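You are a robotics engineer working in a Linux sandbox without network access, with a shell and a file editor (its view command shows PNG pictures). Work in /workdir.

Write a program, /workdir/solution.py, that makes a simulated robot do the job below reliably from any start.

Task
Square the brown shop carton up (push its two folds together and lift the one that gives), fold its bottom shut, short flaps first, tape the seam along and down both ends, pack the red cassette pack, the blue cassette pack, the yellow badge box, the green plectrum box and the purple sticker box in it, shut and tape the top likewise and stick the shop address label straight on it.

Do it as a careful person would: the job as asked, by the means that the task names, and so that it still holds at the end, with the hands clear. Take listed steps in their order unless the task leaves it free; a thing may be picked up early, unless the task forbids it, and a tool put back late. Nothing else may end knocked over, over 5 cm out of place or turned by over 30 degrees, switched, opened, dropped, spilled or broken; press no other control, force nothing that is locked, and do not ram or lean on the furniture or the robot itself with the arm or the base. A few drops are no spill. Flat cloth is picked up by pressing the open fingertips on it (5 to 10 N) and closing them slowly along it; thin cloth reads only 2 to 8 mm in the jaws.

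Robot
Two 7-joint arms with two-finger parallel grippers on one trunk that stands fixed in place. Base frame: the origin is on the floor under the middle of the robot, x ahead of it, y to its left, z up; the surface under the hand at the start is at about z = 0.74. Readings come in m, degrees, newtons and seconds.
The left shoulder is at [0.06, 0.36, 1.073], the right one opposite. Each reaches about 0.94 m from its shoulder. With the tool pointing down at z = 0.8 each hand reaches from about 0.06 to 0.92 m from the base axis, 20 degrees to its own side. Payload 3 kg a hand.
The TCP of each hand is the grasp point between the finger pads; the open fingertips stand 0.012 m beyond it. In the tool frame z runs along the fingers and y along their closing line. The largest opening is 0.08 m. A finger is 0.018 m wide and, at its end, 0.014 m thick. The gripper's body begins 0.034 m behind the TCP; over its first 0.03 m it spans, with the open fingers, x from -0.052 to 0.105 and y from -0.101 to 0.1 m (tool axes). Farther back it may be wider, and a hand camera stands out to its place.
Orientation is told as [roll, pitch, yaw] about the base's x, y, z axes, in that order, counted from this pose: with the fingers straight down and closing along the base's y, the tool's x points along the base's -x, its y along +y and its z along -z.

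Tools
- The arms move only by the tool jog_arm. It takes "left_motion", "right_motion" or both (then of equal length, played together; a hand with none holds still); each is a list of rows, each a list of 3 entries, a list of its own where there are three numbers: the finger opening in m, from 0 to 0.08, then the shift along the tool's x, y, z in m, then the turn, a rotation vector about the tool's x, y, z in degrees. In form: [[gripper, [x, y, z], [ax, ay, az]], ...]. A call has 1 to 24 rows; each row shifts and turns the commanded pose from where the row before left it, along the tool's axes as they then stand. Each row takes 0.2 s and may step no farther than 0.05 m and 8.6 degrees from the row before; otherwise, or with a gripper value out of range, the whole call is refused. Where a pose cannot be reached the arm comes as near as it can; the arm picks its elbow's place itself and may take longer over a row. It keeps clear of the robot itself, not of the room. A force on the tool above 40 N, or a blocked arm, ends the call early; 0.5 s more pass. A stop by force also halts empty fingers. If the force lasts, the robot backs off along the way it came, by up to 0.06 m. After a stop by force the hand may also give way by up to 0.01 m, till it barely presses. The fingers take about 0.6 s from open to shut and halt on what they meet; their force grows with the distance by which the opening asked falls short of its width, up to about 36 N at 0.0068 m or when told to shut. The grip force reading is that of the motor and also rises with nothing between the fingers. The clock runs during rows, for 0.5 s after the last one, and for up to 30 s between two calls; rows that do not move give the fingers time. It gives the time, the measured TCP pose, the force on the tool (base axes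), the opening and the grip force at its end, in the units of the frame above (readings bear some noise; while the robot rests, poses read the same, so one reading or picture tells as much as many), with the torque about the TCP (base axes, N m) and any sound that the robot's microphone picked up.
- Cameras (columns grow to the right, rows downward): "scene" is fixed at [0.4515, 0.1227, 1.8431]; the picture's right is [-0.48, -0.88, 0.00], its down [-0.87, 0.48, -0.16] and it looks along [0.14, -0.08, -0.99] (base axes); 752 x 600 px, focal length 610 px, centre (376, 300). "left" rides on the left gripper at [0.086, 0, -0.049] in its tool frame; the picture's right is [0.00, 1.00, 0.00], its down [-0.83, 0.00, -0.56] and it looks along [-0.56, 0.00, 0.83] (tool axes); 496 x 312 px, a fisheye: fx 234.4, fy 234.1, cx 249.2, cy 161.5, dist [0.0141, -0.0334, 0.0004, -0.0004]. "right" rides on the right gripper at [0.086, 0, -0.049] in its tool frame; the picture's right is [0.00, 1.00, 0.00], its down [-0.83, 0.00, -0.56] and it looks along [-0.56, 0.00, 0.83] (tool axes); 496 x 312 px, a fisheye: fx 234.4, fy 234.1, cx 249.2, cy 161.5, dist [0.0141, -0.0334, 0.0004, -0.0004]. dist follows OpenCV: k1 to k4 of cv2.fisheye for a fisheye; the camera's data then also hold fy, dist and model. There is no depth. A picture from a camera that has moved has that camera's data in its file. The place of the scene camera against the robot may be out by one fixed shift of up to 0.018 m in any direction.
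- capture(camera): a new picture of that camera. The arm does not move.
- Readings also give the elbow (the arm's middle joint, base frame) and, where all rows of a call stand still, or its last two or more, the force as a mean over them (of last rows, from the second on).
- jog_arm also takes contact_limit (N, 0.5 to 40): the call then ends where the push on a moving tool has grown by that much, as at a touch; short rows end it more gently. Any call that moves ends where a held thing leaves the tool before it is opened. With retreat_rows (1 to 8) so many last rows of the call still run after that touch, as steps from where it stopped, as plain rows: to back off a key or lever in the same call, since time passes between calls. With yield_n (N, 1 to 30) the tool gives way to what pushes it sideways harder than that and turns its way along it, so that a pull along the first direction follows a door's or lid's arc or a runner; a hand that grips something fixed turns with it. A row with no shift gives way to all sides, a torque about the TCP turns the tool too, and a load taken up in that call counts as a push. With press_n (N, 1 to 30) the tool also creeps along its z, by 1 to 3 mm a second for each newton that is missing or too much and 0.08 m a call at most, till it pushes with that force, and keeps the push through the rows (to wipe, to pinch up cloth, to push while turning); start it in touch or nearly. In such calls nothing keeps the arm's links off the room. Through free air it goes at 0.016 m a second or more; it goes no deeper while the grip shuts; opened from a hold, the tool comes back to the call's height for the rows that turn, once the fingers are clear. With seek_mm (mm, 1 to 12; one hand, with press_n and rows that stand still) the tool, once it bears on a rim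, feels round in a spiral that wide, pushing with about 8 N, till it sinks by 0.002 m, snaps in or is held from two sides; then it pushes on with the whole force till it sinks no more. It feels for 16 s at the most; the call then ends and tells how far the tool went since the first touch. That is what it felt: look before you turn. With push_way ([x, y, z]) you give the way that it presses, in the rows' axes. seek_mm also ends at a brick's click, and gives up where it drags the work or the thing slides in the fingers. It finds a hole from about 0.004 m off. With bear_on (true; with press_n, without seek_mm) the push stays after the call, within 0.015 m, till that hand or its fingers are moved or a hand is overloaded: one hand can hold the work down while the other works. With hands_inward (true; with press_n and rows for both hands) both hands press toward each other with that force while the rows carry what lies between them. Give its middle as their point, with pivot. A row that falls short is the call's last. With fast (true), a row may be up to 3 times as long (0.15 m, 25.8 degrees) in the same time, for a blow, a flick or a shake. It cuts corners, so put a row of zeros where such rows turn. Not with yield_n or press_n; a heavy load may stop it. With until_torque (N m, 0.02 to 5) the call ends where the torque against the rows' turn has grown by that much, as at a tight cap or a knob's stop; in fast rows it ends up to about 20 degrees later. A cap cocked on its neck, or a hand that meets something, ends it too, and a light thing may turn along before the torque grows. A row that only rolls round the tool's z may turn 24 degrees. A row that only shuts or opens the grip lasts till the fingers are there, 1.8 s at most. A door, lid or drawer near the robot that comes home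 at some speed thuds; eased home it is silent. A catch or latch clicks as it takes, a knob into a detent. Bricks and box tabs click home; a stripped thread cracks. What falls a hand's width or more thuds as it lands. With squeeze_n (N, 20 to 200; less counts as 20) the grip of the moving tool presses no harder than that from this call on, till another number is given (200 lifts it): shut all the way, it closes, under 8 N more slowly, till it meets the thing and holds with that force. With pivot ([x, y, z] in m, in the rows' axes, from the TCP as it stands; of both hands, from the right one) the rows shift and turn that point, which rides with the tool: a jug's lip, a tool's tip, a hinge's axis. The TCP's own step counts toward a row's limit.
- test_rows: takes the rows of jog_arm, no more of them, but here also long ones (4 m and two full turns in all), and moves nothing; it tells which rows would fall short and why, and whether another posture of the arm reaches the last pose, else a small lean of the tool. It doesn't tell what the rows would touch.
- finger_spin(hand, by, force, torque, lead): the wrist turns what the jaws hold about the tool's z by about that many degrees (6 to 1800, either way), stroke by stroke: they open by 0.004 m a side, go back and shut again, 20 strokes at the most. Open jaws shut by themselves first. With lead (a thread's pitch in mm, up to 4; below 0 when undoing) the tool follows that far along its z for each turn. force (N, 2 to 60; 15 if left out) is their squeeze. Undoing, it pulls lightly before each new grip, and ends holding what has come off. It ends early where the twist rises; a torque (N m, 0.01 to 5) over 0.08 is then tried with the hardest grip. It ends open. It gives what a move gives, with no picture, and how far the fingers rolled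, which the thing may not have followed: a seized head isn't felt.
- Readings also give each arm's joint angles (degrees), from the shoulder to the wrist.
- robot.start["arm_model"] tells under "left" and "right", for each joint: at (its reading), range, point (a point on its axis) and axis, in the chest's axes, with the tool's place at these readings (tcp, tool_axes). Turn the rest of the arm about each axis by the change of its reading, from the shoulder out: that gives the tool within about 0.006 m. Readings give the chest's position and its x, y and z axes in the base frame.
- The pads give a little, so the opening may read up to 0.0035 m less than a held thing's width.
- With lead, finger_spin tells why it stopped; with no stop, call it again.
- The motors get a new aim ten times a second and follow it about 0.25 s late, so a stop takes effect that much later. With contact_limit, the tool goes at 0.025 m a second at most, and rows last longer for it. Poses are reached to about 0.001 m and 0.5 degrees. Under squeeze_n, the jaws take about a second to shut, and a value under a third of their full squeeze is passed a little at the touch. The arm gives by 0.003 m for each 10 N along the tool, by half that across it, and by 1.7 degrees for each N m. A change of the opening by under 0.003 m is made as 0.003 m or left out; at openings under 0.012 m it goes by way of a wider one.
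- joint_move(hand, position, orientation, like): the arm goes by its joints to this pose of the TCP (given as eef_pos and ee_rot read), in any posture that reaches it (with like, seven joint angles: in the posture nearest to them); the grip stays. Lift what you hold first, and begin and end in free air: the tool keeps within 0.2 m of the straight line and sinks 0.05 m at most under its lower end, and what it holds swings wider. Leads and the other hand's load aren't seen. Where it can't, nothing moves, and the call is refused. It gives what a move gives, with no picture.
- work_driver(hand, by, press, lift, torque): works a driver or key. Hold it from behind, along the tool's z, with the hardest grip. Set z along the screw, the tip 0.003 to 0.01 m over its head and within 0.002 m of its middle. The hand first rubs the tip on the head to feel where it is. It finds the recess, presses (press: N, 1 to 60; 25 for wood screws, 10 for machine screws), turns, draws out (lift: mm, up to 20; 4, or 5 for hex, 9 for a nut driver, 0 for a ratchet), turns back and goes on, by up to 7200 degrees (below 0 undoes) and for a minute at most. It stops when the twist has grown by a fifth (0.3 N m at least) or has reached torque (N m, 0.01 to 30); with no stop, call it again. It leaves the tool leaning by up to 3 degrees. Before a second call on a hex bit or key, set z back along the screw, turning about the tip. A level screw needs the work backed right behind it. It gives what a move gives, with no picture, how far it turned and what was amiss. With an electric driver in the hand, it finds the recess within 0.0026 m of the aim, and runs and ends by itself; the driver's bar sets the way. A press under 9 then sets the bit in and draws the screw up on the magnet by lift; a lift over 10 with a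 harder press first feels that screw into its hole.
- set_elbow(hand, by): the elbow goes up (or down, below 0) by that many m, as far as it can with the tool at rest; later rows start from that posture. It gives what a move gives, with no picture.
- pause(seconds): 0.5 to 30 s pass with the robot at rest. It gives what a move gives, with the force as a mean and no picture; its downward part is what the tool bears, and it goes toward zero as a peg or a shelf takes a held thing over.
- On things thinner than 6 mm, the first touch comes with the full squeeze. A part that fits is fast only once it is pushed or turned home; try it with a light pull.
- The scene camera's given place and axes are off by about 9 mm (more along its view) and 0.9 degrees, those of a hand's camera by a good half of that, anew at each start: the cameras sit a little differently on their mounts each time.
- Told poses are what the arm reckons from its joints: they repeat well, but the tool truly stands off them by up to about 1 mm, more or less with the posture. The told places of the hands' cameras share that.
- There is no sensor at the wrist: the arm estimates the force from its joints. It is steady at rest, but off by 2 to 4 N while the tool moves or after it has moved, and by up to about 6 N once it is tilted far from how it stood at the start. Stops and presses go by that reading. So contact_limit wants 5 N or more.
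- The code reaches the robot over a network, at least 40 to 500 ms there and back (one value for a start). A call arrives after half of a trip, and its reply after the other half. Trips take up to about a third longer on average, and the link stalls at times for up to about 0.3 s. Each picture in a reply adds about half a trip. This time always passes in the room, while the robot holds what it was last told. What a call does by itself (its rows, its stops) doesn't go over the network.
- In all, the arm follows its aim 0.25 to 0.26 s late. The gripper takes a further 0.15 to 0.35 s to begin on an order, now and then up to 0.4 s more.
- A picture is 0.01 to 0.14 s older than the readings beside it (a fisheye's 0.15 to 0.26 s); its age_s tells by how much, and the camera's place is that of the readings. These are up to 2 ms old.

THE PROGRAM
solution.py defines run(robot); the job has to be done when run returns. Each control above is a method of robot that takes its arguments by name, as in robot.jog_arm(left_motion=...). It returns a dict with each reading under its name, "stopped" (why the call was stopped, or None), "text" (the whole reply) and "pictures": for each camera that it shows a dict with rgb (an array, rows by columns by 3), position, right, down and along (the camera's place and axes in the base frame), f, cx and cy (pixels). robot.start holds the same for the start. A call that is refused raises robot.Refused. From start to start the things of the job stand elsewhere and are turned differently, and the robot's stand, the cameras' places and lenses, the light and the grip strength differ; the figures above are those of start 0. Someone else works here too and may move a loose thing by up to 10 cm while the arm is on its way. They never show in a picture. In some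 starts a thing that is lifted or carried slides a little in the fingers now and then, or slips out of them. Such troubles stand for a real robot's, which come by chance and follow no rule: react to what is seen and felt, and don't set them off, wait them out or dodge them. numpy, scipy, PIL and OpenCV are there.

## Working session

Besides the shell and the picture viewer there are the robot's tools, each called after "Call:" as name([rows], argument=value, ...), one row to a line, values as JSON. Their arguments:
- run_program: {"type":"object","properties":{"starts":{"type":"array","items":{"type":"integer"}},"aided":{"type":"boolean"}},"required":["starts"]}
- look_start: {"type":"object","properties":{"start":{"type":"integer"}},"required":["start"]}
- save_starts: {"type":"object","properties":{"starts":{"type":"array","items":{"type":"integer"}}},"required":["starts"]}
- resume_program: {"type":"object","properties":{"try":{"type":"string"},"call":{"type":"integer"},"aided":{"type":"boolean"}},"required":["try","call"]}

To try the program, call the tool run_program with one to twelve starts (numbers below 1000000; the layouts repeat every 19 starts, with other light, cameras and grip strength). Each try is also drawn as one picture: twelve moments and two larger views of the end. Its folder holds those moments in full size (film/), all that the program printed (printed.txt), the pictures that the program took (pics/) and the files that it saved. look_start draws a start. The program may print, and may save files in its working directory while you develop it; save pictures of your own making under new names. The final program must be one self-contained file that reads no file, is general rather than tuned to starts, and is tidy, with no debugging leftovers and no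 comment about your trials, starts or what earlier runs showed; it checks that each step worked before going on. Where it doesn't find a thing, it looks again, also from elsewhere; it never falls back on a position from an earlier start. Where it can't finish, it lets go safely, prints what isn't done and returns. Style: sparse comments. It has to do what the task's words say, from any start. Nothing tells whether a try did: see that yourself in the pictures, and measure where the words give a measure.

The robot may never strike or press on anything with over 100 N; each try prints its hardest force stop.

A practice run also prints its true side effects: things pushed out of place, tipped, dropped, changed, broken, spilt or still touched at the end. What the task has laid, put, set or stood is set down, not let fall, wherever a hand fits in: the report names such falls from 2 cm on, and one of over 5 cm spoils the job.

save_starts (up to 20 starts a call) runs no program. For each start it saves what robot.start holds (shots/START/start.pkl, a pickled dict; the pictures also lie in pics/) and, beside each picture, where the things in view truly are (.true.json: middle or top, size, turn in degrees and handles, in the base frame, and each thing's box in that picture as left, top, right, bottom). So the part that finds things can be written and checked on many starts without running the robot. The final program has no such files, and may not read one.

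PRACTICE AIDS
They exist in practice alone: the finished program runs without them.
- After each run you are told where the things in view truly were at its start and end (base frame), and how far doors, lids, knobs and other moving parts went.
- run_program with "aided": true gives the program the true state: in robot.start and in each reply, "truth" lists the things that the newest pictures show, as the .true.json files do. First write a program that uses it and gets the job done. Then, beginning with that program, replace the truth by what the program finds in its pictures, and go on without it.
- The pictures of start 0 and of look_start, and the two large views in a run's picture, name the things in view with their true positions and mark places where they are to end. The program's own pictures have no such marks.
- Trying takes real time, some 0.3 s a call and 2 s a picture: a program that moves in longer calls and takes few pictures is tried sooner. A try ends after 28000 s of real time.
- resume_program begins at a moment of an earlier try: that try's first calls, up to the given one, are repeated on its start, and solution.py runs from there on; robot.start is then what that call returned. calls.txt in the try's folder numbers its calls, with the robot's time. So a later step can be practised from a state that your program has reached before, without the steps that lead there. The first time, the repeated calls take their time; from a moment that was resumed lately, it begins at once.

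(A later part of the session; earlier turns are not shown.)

View /workdir/v/a.png

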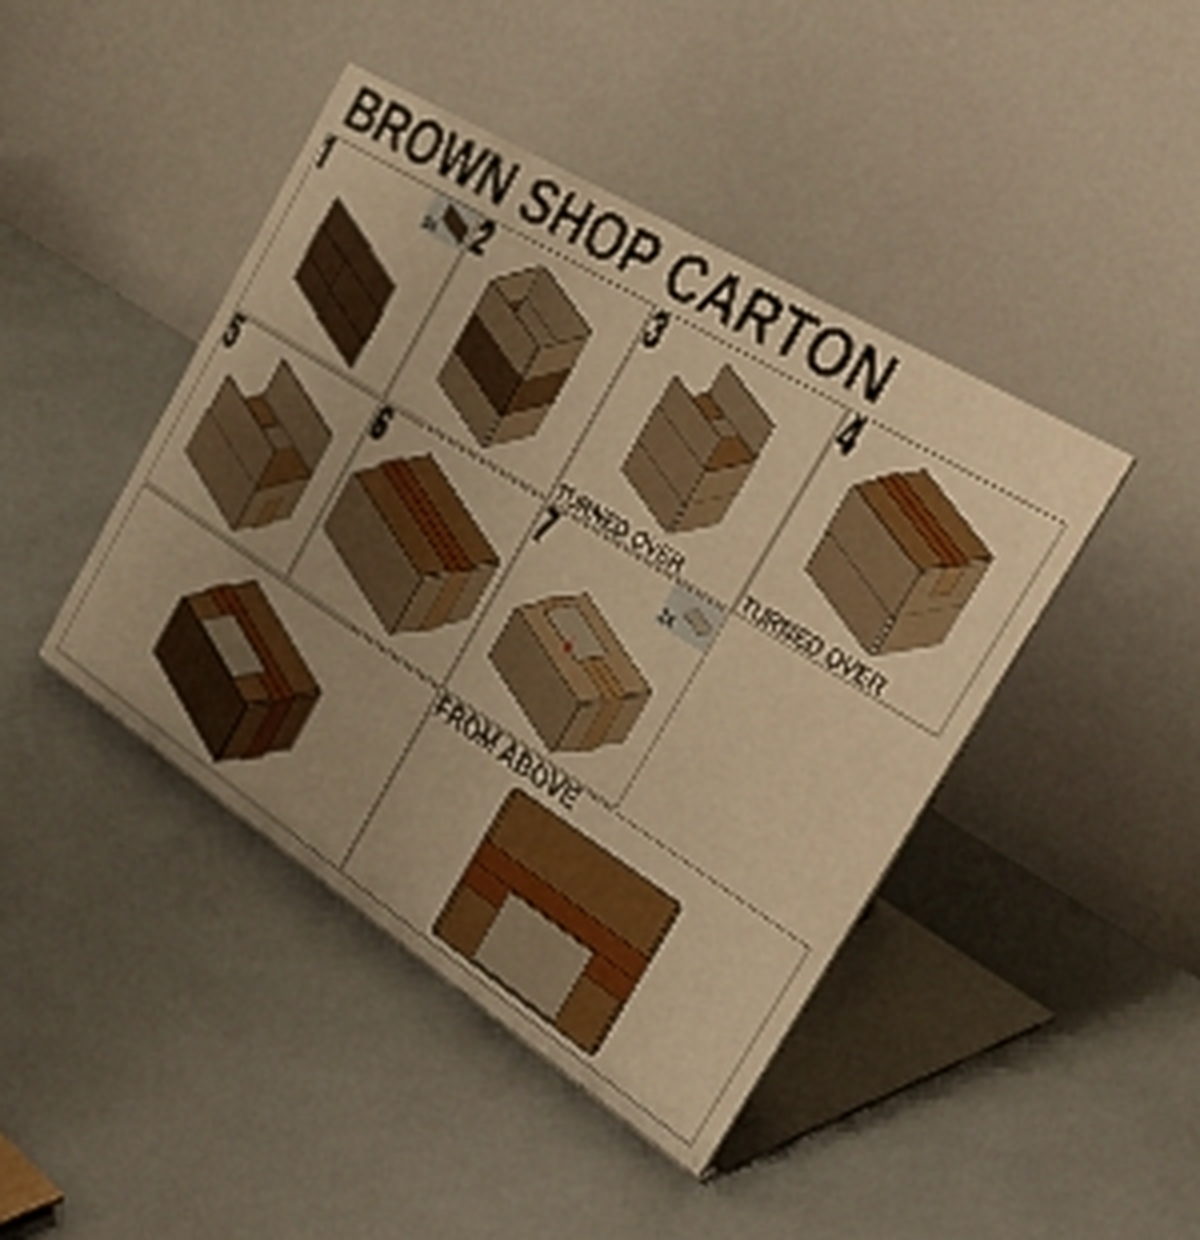

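Call:
look_start(start=4)

```text
time: 0.0
left_eef_pos: [0.6039, 0.2411, 1.0294]
left_ee_rot: [0.0, 0.0, 0.1]
left_force: [0.0, 0.0, 0.0]
left_wrist_torque: [0.0, 0.0, 0.0]
left_width: 0.08
left_grip_force: 0.0
left_joint angles: [7.4, 4.0, 5.0, 119.9, -0.4, 56.1, 12.7]
left_elbow: [0.1622, 0.3389, 1.3821]
right_eef_pos: [0.6026, -0.2289, 1.0019]
right_ee_rot: [0.0, 0.0, 0.0]
right_force: [0.0, 0.0, 0.0]
right_wrist_torque: [0.0, 0.0, 0.0]
right_width: 0.08
right_grip_force: 0.0
right_joint angles: [8.5, 6.1, 5.2, 121.6, -0.7, 52.3, 14.0]
right_elbow: [0.173, -0.3361, 1.378]
chest position: [-0.0002, -0.0002, 1.0731]
chest axes: [[1.0, 0.0004, 0.0], [-0.0004, 1.0, 0.0], [0.0, 0.0, 1.0]]
pictures: runs/002_start4/pics/000_scene.png, runs/002_start4/pics/000_right.png, runs/002_start4/pics/000_left.png
```

```bash
cd /workdir; pip list 2>/dev/null | head -40; which gcc g++ cc ffmpeg; cat > solution.py <<'EOF'
import numpy as np, os, time, json
from scipy.spatial.transform import Rotation as Rot
R0=np.diag([-1.,1,-1])
def rot(rpy): return Rot.from_euler('xyz',rpy,degrees=True).as_matrix()@R0
def rpy(R): return Rot.from_matrix(R@R0).as_euler('xyz',degrees=True)
def run(robot):
    print(os.getcwd(), os.listdir('.'), os.path.exists('/workdir/shots'))
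    print([a for a in dir(robot) if not a.startswith('_')])
    print(json.dumps(robot.start.get('truth')))
    r=robot.jog_arm(left_motion=[[0.08,[0,0.03,-0.02],[0,0,0]]]*5)
    print(r['text'],list(r['pictures']),list(r.keys()))
    print(robot.test_rows(right_motion=[[0.08,[0,0.03,-0.02],[0,0,0]],[0.08,[-1,0.03,-0.02],[0,0,0]]]))
    for p,o in [([0.62,-0.45,1.0],[0,34,0]),([0.74,-0.42,0.86],[0,34,0]),([0.58,-0.45,0.86],[0,34,0]),([0.78,-0.36,0.84],[-45,0,0]),([0.78,-0.52,0.84],[45,0,0]),([0.6,-0.4,0.84],[-45,0,0])]:
        try:
            r=robot.joint_move(hand='right',position=p,orientation=o)
            print(r['text'])
            r=robot.capture(camera='right')
            print([t for t in r.get('truth',[]) if 'gun' in t['name']])
        except robot.Refused as e: print('ref',e)
    r=robot.capture(camera='scene')
    print(r['text'])
    print(r.get('truth'))
EOF
```

```text
which: no gcc in (/usr/local/sbin:/usr/local/bin:/usr/sbin:/usr/bin:/sbin:/bin)
which: no g++ in (/usr/local/sbin:/usr/local/bin:/usr/sbin:/usr/bin:/sbin:/bin)
which: no cc in (/usr/local/sbin:/usr/local/bin:/usr/sbin:/usr/bin:/sbin:/bin)
which: no ffmpeg in (/usr/local/sbin:/usr/local/bin:/usr/sbin:/usr/bin:/sbin:/bin)
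```

Call:
run_program(starts=[4], aided=true)

```text
start 4: the program ran to its end; ended at 14 s after 14 calls; force stops 0; side effects: shop gun is still touched; picture: runs/003_start4/film.png
truly, at the start (base frame, m): brown shop carton middle [0.47, -0.081, 0.742], turned -88.0 degrees; red cassette pack middle [0.516, 0.155, 0.775], turned -113.0 degrees; brown shop carton inside top [0.428, -0.083, 0.823], turned -88.0 degrees; blue cassette pack middle [0.498, 0.314, 0.775], turned 127.0 degrees; yellow badge box middle [0.755, -0.036, 0.757], turned -106.0 degrees; green plectrum box middle [0.762, 0.224, 0.753], turned 164.0 degrees; purple sticker box middle [0.728, -0.178, 0.755], turned -155.0 degrees; shop address label middle [0.645, 0.118, 0.815], turned -90.0 degrees; brown shop carton back top flap middle [0.563, -0.239, 0.751], turned to 0.0 degrees (shut 90.0, open 0.0); brown shop carton right top flap middle [0.56, -0.269, 0.745], turned to -0.0 degrees (shut 90.0, open 0.0); brown shop carton back wall middle [0.474, -0.241, 0.751], turned to 178.0 degrees (shut 90.0, open 0.0); label feeder middle [0.671, 0.118, 0.777], turned -90.0 degrees; brown shop carton right wall middle [0.475, -0.272, 0.745], turned to 2.0 degrees (shut 90.0, open 0.0); brown shop carton front top flap middle [0.559, -0.079, 0.742], turned to 0.0 degrees (shut 90.0, open 0.0); brown shop carton left top flap middle [0.554, -0.049, 0.748], turned to 0.0 degrees (shut 90.0, open 0.0); red tape gun middle [0.636, -0.452, 0.769], turned 12.0 degrees
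truly, at the end (base frame, m): brown shop carton middle [0.466, -0.079, 0.742], turned -87.0 degrees; red cassette pack middle [0.516, 0.155, 0.775], turned -113.0 degrees; brown shop carton inside top [0.424, -0.081, 0.823], turned -87.0 degrees; blue cassette pack middle [0.498, 0.314, 0.775], turned 127.0 degrees; yellow badge box middle [0.755, -0.036, 0.757], turned -106.0 degrees; green plectrum box middle [0.762, 0.224, 0.753], turned 164.0 degrees; purple sticker box middle [0.728, -0.178, 0.755], turned -155.0 degrees; shop address label middle [0.645, 0.118, 0.815], turned -90.0 degrees; red tape gun middle [0.545, -0.425, 0.769], turned 40.0 degrees; brown shop carton right top flap middle [0.562, -0.263, 0.745], turned to -0.0 degrees (shut 90.0, open 0.0); brown shop carton back top flap middle [0.564, -0.233, 0.751], turned to 0.0 degrees (shut 90.0, open 0.0); brown shop carton right wall middle [0.477, -0.268, 0.745], turned to 2.0 degrees (shut 90.0, open 0.0); brown shop carton back wall middle [0.475, -0.238, 0.751], turned to 178.0 degrees (shut 90.0, open 0.0); brown shop carton right bottom flap middle [0.392, -0.273, 0.745], turned to -0.0 degrees (shut 90.0, open 0.0); brown shop carton back bottom flap middle [0.387, -0.244, 0.751], turned to 0.0 degrees (shut 90.0, open 0.0); brown shop carton front top flap middle [0.555, -0.073, 0.742], turned to 0.0 degrees (shut 90.0, open 0.0)
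truly, parts that move: brown shop carton back top flap turns from 90 (shut) to 0 (open) degrees: 0 at the start, 0 to 0 on the way, 0 at the end; brown shop carton right top flap turns from 90 (shut) to 0 (open) degrees: -0 at the start, -0 to -0 on the way, -0 at the end; brown shop carton back wall turns from 90 (shut) to 0 (open) degrees: 178 at the start, 178 to 178 on the way, 178 at the end; brown shop carton right wall turns from 90 (shut) to 0 (open) degrees: 2 at the start, 2 to 2 on the way, 2 at the end; brown shop carton front top flap turns from 90 (shut) to 0 (open) degrees: 0 at the start, 0 to 0 on the way, 0 at the end; brown shop carton left top flap turns from 90 (shut) to 0 (open) degrees: 0 at the start, 0 to 0 on the way, 0 at the end; brown shop carton back bottom flap turns from 90 (shut) to 0 (open) degrees: 0 at the start, 0 to 0 on the way, 0 at the end; brown shop carton right bottom flap turns from 90 (shut) to 0 (open) degrees: -0 at the start, -0 to -0 on the way, -0 at the end
'yaw': -87.0}, {'name': 'blue cassette pack', 'centre': [0.498, 0.314, 0.775], 'size': [0.109, 0.051, 0.07], 'yaw': 127.0, 'tilt': 0, 'foot_top_z': [0.74, 0.81]}, {'name': 'yellow badge box', 'centre': [0.755, -0.036, 0.757], 'size': [0.07, 0.046, 0.034], 'yaw': -106.0, 'tilt': 0, 'foot_top_z': [0.74, 0.774]}, {'name': 'green plectrum box', 'centre': [0.762, 0.224, 0.753], 'size': [0.056, 0.04, 0.026], 'yaw': 164.0, 'tilt': 0, 'foot_top_z': [0.74, 0.766]}, {'name': 'purple sticker box', 'centre': [0.728, -0.178, 0.755], 'size': [0.06, 0.044, 0.03], 'yaw': -155.0, 'tilt': 0, 'foot_top_z': [0.74, 0.77]}, {'name': 'shop address label', 'centre': [0.645, 0.118, 0.815], 'size': [0.076, 0.114, 0.0], 'yaw': -90.0, 'tilt': 0, 'foot_top_z': [0.814, 0.816]}, {'name': 'red tape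 gun', 'centre': [0.545, -0.425, 0.769], 'size': [0.307, 0.125, 0.058], 'yaw': 40.0, 'tilt': 0, 'foot_top_z': [0.74, 0.798], 'handles': [[0.485, -0.499, 0.769]]}, {'name': 'brown shop carton right top flap', 'centre': [0.562, -0.263, 0.745], 'handles': [[0.594, -0.261, 0.745]], 'moves': 'turns', 'axis': [0.06, -1.0, 0.03], 'pivot': [0.521, -0.266, 0.745], 'now': -0.0, 'shut_open': [90.0, 0.0]}, {'name': 'brown shop carton back top flap', 'centre': [0.564, -0.233, 0.751], 'handles': [[0.596, -0.231, 0.751]], 'moves': 'turns', 'axis': [-0.06, 1.0, 0.0], 'pivot': [0.524, -0.235, 0.751], 'now': 0.0, 'shut_open': [90.0, 0.0]}, {'name': 'brown shop carton right wall', 'centre': [0.477, -0.268, 0.745], 'moves': 'turns', 'axis': [-1.0, -0.06, 0.0], 'pivot': [0.472, -0.188, 0.743], 'now': 2.0, 'shut_open': [90.0, 0.0]}, {'name': 'brown shop carton back wall', 'centre': [0.475, -0.238, 0.751], 'moves': 'turns', 'axis': [-1.0, -0.06, 0.0], 'pivot': [0.482, -0.348, 0.749], 'now': 178.0, 'shut_open': [90.0, 0.0]}, {'name': 'brown shop carton right bottom flap', 'centre': [0.392, -0.273, 0.745], 'handles': [[0.359, -0.25, 0.744]], 'moves': 'turns', 'axis': [-0.06, 1.0, -0.03], 'pivot': [0.433, -0.271, 0.745], 'now': -0.0, 'shut_open': [90.0, 0.0]}, {'name': 'brown shop carton back bottom flap', 'centre': [0.387, -0.244, 0.751], 'handles': [[0.357, -0.281, 0.751]], 'moves': 'turns', 'axis': [0.06, -1.0, 0.0], 'pivot': [0.427, -0.241, 0.751], 'now': 0.0, 'shut_open': [90.0, 0.0]}, {'name': 'brown shop carton front top flap', 'centre': [0.555, -0.073, 0.742], 'handles': [[0.587, -0.071, 0.742]], 'moves': 'turns', 'axis': [0.06, -1.0, 0.0], 'pivot': [0.514, -0.076, 0.742], 'now': 0.0, 'shut_open': [90.0, 0.0]}]
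```

```bash
cd /workdir; ls -R runs/003_start4; cut -c1-400 runs/003_start4/printed.txt | head -50; cat runs/003_start4/calls.txt | cut -c1-200; grep -n -i -E "ref|stop" runs/003_start4/printed.txt | cut -c1-300
```

```text
runs/003_start4:
calls.txt
film
film.png
pics
printed.txt
solution.py

runs/003_start4/film:
00_0s.png
01_0s.png
02_5s.png
03_5s.png
04_5s.png
05_14s.png
06_14s.png
07_14s.png
08_14s.png
09_14s.png
10_14s.png
11_14s.png

runs/003_start4/pics:
000_left.json
000_left.png
000_right.json
000_right.png
000_scene.json
000_scene.png
004_right.json
004_right.png
008_right.json
008_right.png
010_right.json
010_right.png
012_right.json
012_right.png
015_right.json
015_right.png
016_scene.json
016_scene.png
/workdir/runs/003_start4 ['.link', 'solution.py', 'printed.txt', 'pics'] True
['Refused', 'start']
[{"name": "brown shop carton", "centre": [0.47, -0.081, 0.742], "size": [0.22, 0.096, 0.004], "yaw": -88.0, "tilt": 0, "foot_top_z": [0.74, 0.743]}, {"name": "red cassette pack", "centre": [0.516, 0.155, 0.775], "size": [0.109, 0.051, 0.07], "yaw": -113.0, "tilt": 0, "foot_top_z": [0.74, 0.81]}, {"name": "brown shop carton inside", "top": [0.428, -0.083, 0.823], "size": [0.208, 0.148], "yaw": -88.
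time: 1.6
left_eef_pos: [0.6043, 0.391, 1.1297]
left_ee_rot: [-0.1, 0.0, 0.0]
left_force: [-0.2, 1.0, -3.0]
left_wrist_torque: [-0.14, -0.08, 0.05]
left_width: 0.08
left_grip_force: 0.0
left_joint angles: [-0.5, -2.5, -2.8, 112.8, 0.0, 69.7, -3.2]
left_elbow: [0.1281, 0.3649, 1.3919]
right_eef_pos: [0.6025, -0.2292, 1.0019]
right_ee_rot: [0.0, 0.0, 0.0]
right_force: [-0.4, -0.4, -0.1]
right_wrist_torque: [-0.02, -0.15, 0.01]
right_width: 0.08
right_grip_force: 0.0
right_joint angles: [8.5, 6.1, 5.2, 121.6, -0.7, 52.3, 14.0]
right_elbow: [0.173, -0.3361, 1.378]
left joints allow a turn about the tool's z of: [200.0, -120.0]
chest position: [-0.0002, -0.0003, 1.0731]
chest axes: [[1.0, 0.0001, -0.0001], [-0.0001, 1.0, 0.0001], [0.0001, -0.0001, 1.0]] [] ['stopped', 'text', 'time', 'left_eef_pos', 'left_ee_rot', 'left_force', 'left_wrist_torque', 'left_width', 'left_grip_force', 'left_joint angles', 'left_elbow', 'right_eef_pos', 'right_ee_rot', 'right_force', 'right_wrist_torque', 'right_width', 'right_grip_force', 'right_joint angles', 'right_elbow', "left jo
{'stopped': None, 'text': 'right hand would fall short: row 2 (row 2: the arm is stretched; short by 0.772 m and 0.0 degrees; no clear posture reaches the last pose from here)', 'right hand would fall short': 'row 2 (row 2: the arm is stretched; short by 0.772 m and 0.0 degrees; no clear posture reaches the last pose from here)', 'truth': [{'name': 'brown shop carton', 'centre': [0.47, -0.081, 0.7
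time: 3.7
left_eef_pos: [0.6041, 0.3905, 1.1296]
left_ee_rot: [0.0, 0.0, 0.1]
left_force: [0.1, -0.1, -2.5]
left_wrist_torque: [-0.02, -0.06, 0.08]
left_width: 0.08
left_grip_force: 0.1
left_joint angles: [-0.4, -2.6, -2.7, 112.9, -0.1, 69.7, -3.1]
left_elbow: [0.128, 0.364, 1.392]
right_eef_pos: [0.6195, -0.4502, 1.0002]
right_ee_rot: [0.2, 34.0, 0.0]
right_force: [-0.2, 2.0, 1.0]
right_wrist_torque: [-0.33, -0.1, -0.09]
right_width: 0.08
right_grip_force: 0.1
right_joint angles: [-4.7, 29.1, -3.6, 86.1, -2.8, 98.5, -7.9]
right_elbow: [0.284, -0.384, 1.3089]
chest position: [-0.0003, -0.0002, 1.0731]
chest axes: [[1.0, -0.0001, 0.0001], [0.0001, 1.0, 0.0], [-0.0001, 0.0, 1.0]]
[{'name': 'red tape gun', 'centre': [0.636, -0.452, 0.769], 'size': [0.307, 0.125, 0.058], 'yaw': 12.0, 'tilt': 0, 'foot_top_z': [0.74, 0.798], 'handles': [[0.548, -0.488, 0.769]]}]
ref it found no way there; nothing moved
time: 5.3
left_eef_pos: [0.604, 0.3908, 1.1295]
left_ee_rot: [0.0, 0.0, 0.1]
left_force: [-0.9, 0.4, -2.4]
left_wrist_torque: [0.0, -0.16, 0.06]
1 1.6 s jog_arm
2 1.8 s test_rows
3 3.7 s joint_move
4 3.8 s capture
5 5.3 s joint_move
6 5.4 s capture
7 7.2 s joint_move
8 7.4 s capture
9 10.2 s joint_move
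10 10.3 s capture
11 13.6 s joint_move
12 13.7 s capture
13 13.9 s capture
2:['Refused', 'start']
23:chest axes: [[1.0, 0.0001, -0.0001], [-0.0001, 1.0, 0.0001], [0.0001, -0.0001, 1.0]] [] ['stopped', 'text', 'time', 'left_eef_pos', 'left_ee_rot', 'left_force', 'left_wrist_torque', 'left_width', 'left_grip_force', 'left_joint angles', 'left_elbow', 'right_eef_pos', 'right_ee_rot', 'right_force',
24:{'stopped': None, 'text': 'right hand would fall short: row 2 (row 2: the arm is stretched; short by 0.772 m and 0.0 degrees; no clear posture reaches the last pose from here)', 'right hand would fall short': 'row 2 (row 2: the arm is stretched; short by 0.772 m and 0.0 degrees; no clear posture 
45:ref it found no way there; nothing moved
```

View /workdir/runs/003_start4/film.png

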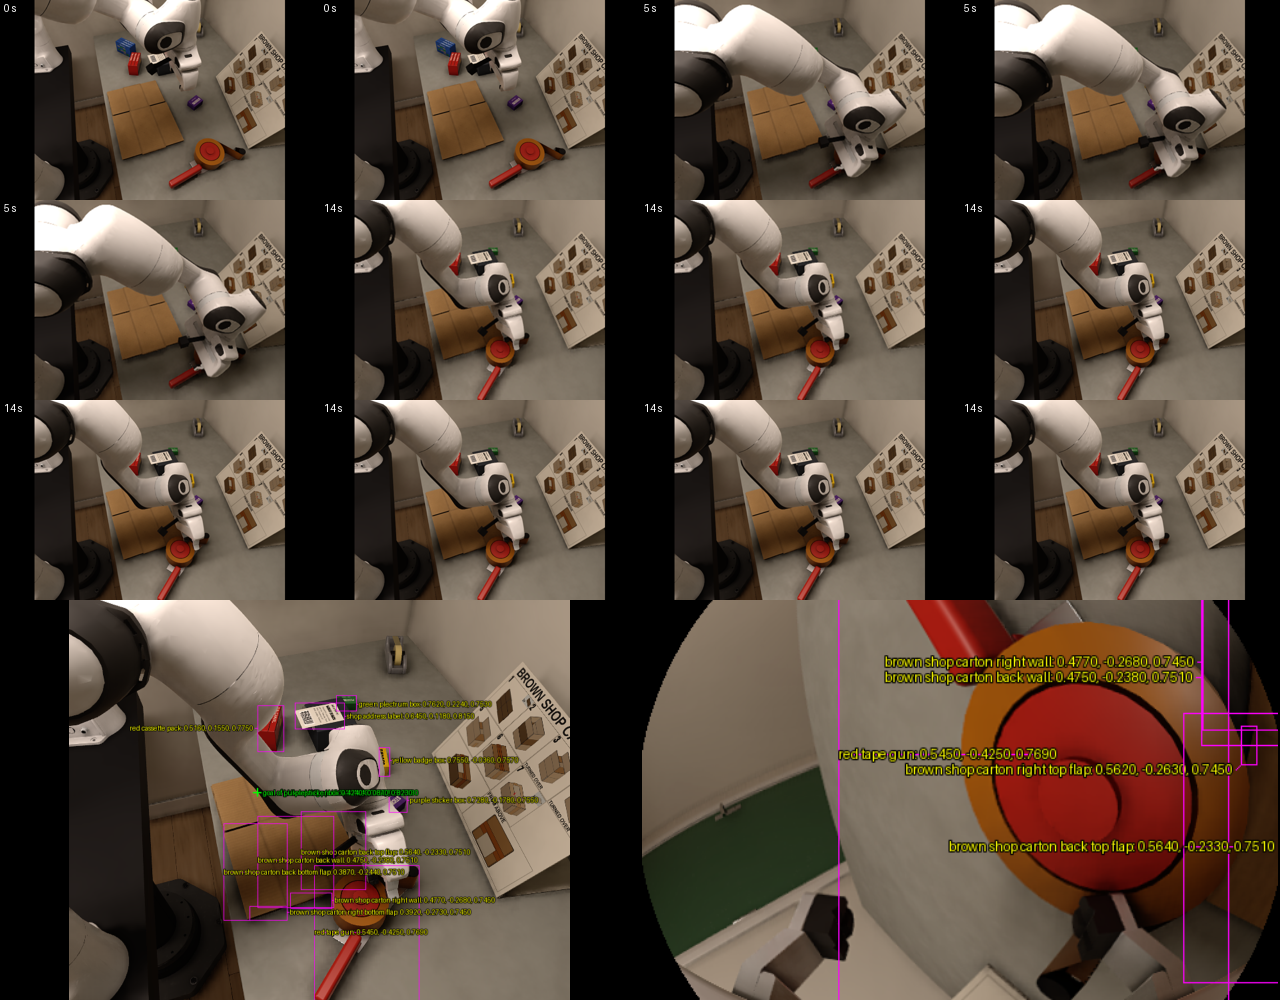

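```bash
cd /workdir; cat > mont.py <<'EOF'
import sys
from PIL import Image, ImageDraw
def mont(files,out,cols=2,scale=1.5):
    ims=[Image.open(f).convert('RGB') for f in files]
    w=int(max(i.width for i in ims)*scale);h=int(max(i.height for i in ims)*scale)
    rows=(len(ims)+cols-1)//cols
    M=Image.new('RGB',(w*cols,h*rows))
    for k,(i,f) in enumerate(zip(ims,files)):
        i=i.resize((int(i.width*scale),int(i.height*scale)),Image.LANCZOS)
        ImageDraw.Draw(i).text((3,3),f.split('/')[-1],fill=(255,255,0))
        M.paste(i,((k%cols)*w,(k//cols)*h))
    M.save(out)
if __name__=='__main__':
    mont(sys.argv[4:],sys.argv[1],int(sys.argv[2]),float(sys.argv[3]))
EOF
python3 mont.py v/a.png 2 1.6 runs/003_start4/pics/0{04,08,10,12}_right.png
```

```text
(no output)
```

View /workdir/v/a.png

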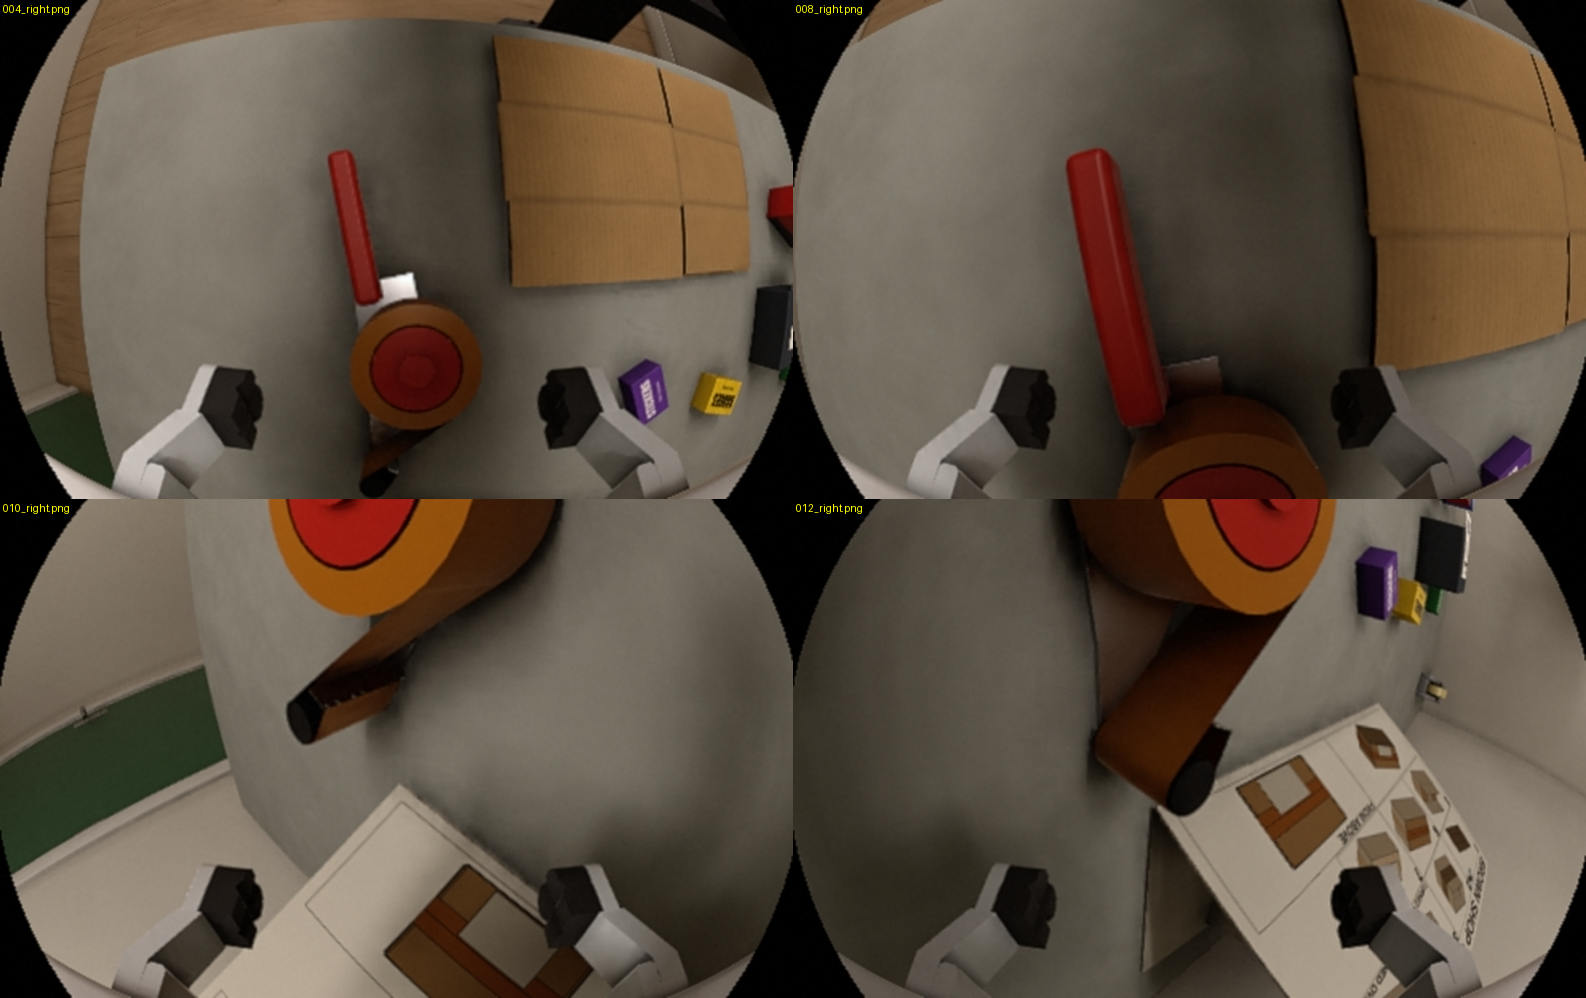

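```bash
cd /workdir; cat > lib.py <<'EOF'
import numpy as np, cv2, json, pickle, os
from scipy.spatial.transform import Rotation as Rot
R0=np.diag([-1.,1,-1])
A=lambda *v: np.array(v,float)
X,Y,Z=np.eye(3)
def rot(r,p=None,y=None):
    if p is not None: r=[r,p,y]
    return Rot.from_euler('xyz',r,degrees=True).as_matrix()@R0
def rpy(R): return Rot.from_matrix(R@R0).as_euler('xyz',degrees=True)
def turn(axis,deg): return Rot.from_rotvec(np.radians(deg)*np.asarray(axis,float)/np.linalg.norm(axis)).as_matrix()
def unit(v): v=np.asarray(v,float); return v/np.linalg.norm(v)
def frame(z,x=None,y=None):
    z=unit(z)
    if x is not None:
        y=unit(np.cross(z,x))
    x=unit(np.cross(y,z)); return np.column_stack([x,np.cross(z,x),z])
def project(cam,P):
    P=np.asarray(P,float); M=np.array([cam['right'],cam['down'],cam['along']])
    q=(P-cam['position'])@M.T
    if cam.get('model')=='fisheye':
        r=np.hypot(q[...,0],q[...,1])+1e-12; t=np.arctan2(r,q[...,2]); k=cam['dist']; t2=t*t
        d=t*(1+t2*(k[0]+t2*(k[1]+t2*(k[2]+t2*k[3]))))
        d=np.where(t>1.3,10,d)
        return np.stack([cam['cx']+cam['f']*d*q[...,0]/r,cam['cy']+cam['fy']*d*q[...,1]/r],-1)
    z=np.maximum(q[...,2],1e-3)
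    return np.stack([cam['cx']+cam['f']*q[...,0]/z,cam['cy']+cam['f']*q[...,1]/z],-1)
def ray(cam,uv):
    uv=np.asarray(uv,float); M=np.array([cam['right'],cam['down'],cam['along']])
    a=(uv[...,0]-cam['cx'])/cam['f']; b=(uv[...,1]-cam['cy'])/cam.get('fy',cam['f'])
    if cam.get('model')=='fisheye':
        d=np.hypot(a,b)+1e-12; t=d.copy(); k=cam['dist']
        for _ in range(12):
            t2=t*t; t=d/(1+t2*(k[0]+t2*(k[1]+t2*(k[2]+t2*k[3]))))
        q=np.stack([np.sin(t)*a/d,np.sin(t)*b/d,np.cos(t)],-1)
    else:
        q=np.stack([a,b,np.ones_like(a)],-1); q/=np.linalg.norm(q,axis=-1,keepdims=True)
    return q@M
def onplane(cam,uv,z):
    d=ray(cam,uv); return cam['position']+d*((z-cam['position'][2])/d[...,2])[...,None]
def ortho(cam,o,u,v,w,h,res):
    g=np.asarray(o)+np.arange(int(w/res))[None,:,None]*res*np.asarray(u)+np.arange(int(h/res))[:,None,None]*res*np.asarray(v)
    m=project(cam,g).astype(np.float32)
    return cv2.remap(cam['rgb'],m[...,0],m[...,1],cv2.INTER_CUBIC)
def loadpic(f):
    f=f.rsplit('.',1)[0] if f.endswith(('.png','.json')) else f
    c=json.load(open(f+'.json'))
    for k in ['position','right','down','along']: c[k]=np.array(c[k])
    c['rgb']=cv2.imread(f+'.png')[...,::-1].copy(); return c
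def save(f,rgb): cv2.imwrite(f,np.ascontiguousarray(rgb[...,::-1]))
EOF
cat > solution.py <<'EOF'
import sys; sys.path.insert(0,'/workdir')
from lib import *
def run(robot):
    T={t['name']:t for t in robot.start['truth']}
    pics=[]
    def cap(c):
        r=robot.capture(camera=c); pics.append((c,r))
        for t in r['truth']: T[t['name']]=t
    robot.joint_move(hand='left',position=[0.56,0.25,1.15],orientation=[0,30,0])
    robot.joint_move(hand='right',position=[0.56,-0.3,1.15],orientation=[0,30,0])
    cap('left');cap('right')
    robot.joint_move(hand='left',position=[0.4,0.55,1.2],orientation=[0,0,0])
    robot.joint_move(hand='right',position=[0.5,-0.1,1.15],orientation=[0,20,0])
    cap('right')
    robot.joint_move(hand='right',position=[0.45,-0.6,1.2],orientation=[0,20,0])
    cap('right'); cap('scene')
    pickle.dump((T,pics),open('survey.pkl','wb'))
EOF
```

```text
(no output)
```

Call:
run_program(starts=[0], aided=true)

```text
start 0: the program ran to its end; ended at 15 s after 10 calls; force stops 0; side effects: none; picture: runs/004_start0/film.png
truly, at the start (base frame, m): brown shop carton middle [0.499, -0.032, 0.742], turned -88.0 degrees; red cassette pack middle [0.398, 0.144, 0.775], turned -45.0 degrees; brown shop carton inside top [0.457, -0.034, 0.823], turned -88.0 degrees; blue cassette pack middle [0.475, 0.343, 0.775], turned -153.0 degrees; yellow badge box middle [0.514, 0.213, 0.757], turned 144.0 degrees; green plectrum box middle [0.733, 0.286, 0.753], turned -67.0 degrees; purple sticker box middle [0.772, 0.025, 0.755], turned -160.0 degrees; shop address label middle [0.761, 0.152, 0.815], turned -95.0 degrees; brown shop carton back top flap middle [0.594, -0.188, 0.751], turned to 0.0 degrees (shut 90.0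, open 0.0); brown shop carton back wall middle [0.506, -0.192, 0.751], turned to 178.0 degrees (shut 90.0, open 0.0); brown shop carton front top flap middle [0.588, -0.029, 0.742], turned to 0.0 degrees (shut 90.0, open 0.0); brown shop carton left top flap middle [0.583, 0.001, 0.748], turned to 0.0 degrees (shut 90.0, open 0.0); brown shop carton left wall middle [0.498, -0.002, 0.748], turned to 2.0 degrees (shut 90.0, open 0.0); brown shop carton back bottom flap middle [0.417, -0.196, 0.751], turned to 0.0 degrees (shut 90.0, open 0.0); brown shop carton front bottom flap middle [0.41, -0.036, 0.742], turned to 0.0 degrees (shut 90.0, open 0.0); brown shop carton left bottom flap middle [0.413, -0.006, 0.748], turned to 0.0 degrees (shut 90.0, open 0.0)
truly, at the end (base frame, m): red cassette pack middle [0.398, 0.144, 0.775], turned -45.0 degrees; brown shop carton inside top [0.457, -0.034, 0.823], turned -88.0 degrees; blue cassette pack middle [0.475, 0.343, 0.775], turned -153.0 degrees; yellow badge box middle [0.514, 0.213, 0.757], turned 144.0 degrees; green plectrum box middle [0.733, 0.286, 0.753], turned -67.0 degrees; purple sticker box middle [0.772, 0.025, 0.755], turned -160.0 degrees; shop address label middle [0.761, 0.152, 0.815], turned -95.0 degrees
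truly, parts that move: brown shop carton back top flap turns from 90 (shut) to 0 (open) degrees: 0 at the start, 0 to 0 on the way, 0 at the end; brown shop carton back wall turns from 90 (shut) to 0 (open) degrees: 178 at the start, 178 to 178 on the way, 178 at the end; brown shop carton front top flap turns from 90 (shut) to 0 (open) degrees: 0 at the start, 0 to 0 on the way, 0 at the end; brown shop carton left top flap turns from 90 (shut) to 0 (open) degrees: 0 at the start, 0 to 0 on the way, 0 at the end; brown shop carton left wall turns from 90 (shut) to 0 (open) degrees: 2 at the start, 2 to 2 on the way, 2 at the end; brown shop carton back bottom flap turns from 90 (shut) to 0 (open) degrees: 0 at the start, 0 to 0 on the way, 0 at the end; brown shop carton front bottom flap turns from 90 (shut) to 0 (open) degrees: 0 at the start, 0 to 0 on the way, 0 at the end; brown shop carton left bottom flap turns from 90 (shut) to 0 (open) degrees: 0 at the start, 0 to 0 on the way, 0 at the end
```

```bash
cd /workdir; ls runs/004_start0/pics; cat > orth.py <<'EOF'
from lib import *
def top(cam,x0=0.2,x1=1.15,y0=-0.8,y1=0.65,z=0.74,res=0.002):
    im=ortho(cam,[x1,y1,z],-Y,-X,y1-y0,x1-x0,res)
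    for x in np.arange(np.ceil(x0*10)/10,x1,0.1):
        for y in np.arange(np.ceil(y0*10)/10,y1,0.1):
            cv2.circle(im,(int((y1-y)/res),int((x1-x)/res)),1 if abs(y)>1e-6 and abs(x-0.5)>1e-6 else 2,(0,255,255),-1)
    return im
EOF
python3 -c "
from orth import *
T,p=pickle.load(open('runs/004_start0/survey.pkl','rb'))
print(list(T))
ims=[top(r['pictures'][c]) for c,r in p]
save('v/a.png',np.vstack([np.hstack(ims[:2]),np.hstack(ims[2:4])]))
"
```

```text
000_left.json
000_left.png
000_right.json
000_right.png
000_scene.json
000_scene.png
003_left.json
003_left.png
005_right.json
005_right.png
009_right.json
009_right.png
011_right.json
011_right.png
012_scene.json
012_scene.png
['brown shop carton', 'red cassette pack', 'brown shop carton inside', 'blue cassette pack', 'yellow badge box', 'green plectrum box', 'purple sticker box', 'shop address label', 'brown shop carton back top flap', 'brown shop carton back wall', 'brown shop carton front top flap', 'brown shop carton left top flap', 'brown shop carton left wall', 'brown shop carton back bottom flap', 'brown shop carton front bottom flap', 'brown shop carton left bottom flap', 'red tape gun', 'label feeder']
```

View /workdir/v/a.png

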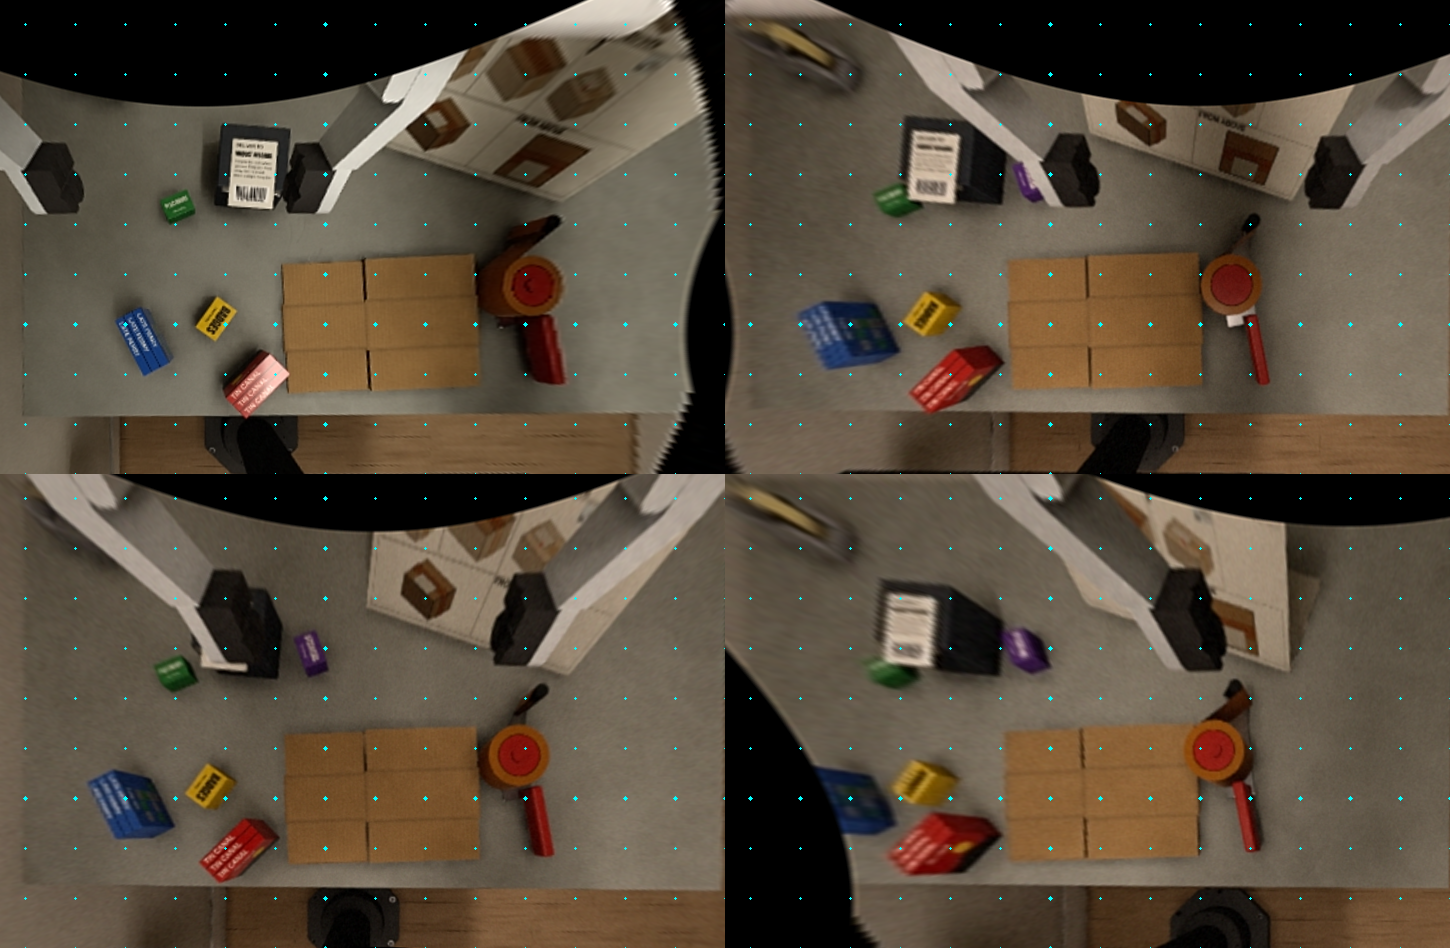

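```bash
cd /workdir; python3 -c "
from orth import *
ims=[]
for i in range(1,19):
    s=pickle.load(open(f'shots/{i}/start.pkl','rb'))
    im=top(s['pictures']['scene'],res=0.003,x0=0.15,x1=1.05,y0=-0.8,y1=0.6,z=0.745)
    cv2.putText(im,str(i),(5,25),0,0.9,(255,255,0),2); ims.append(im)
save('v/a.png',np.vstack([np.hstack(ims[k:k+3]) for k in range(0,9,3)]))
save('v/b.png',np.vstack([np.hstack(ims[k:k+3]) for k in range(9,18,3)]))
"
```

```text
(no output)
```

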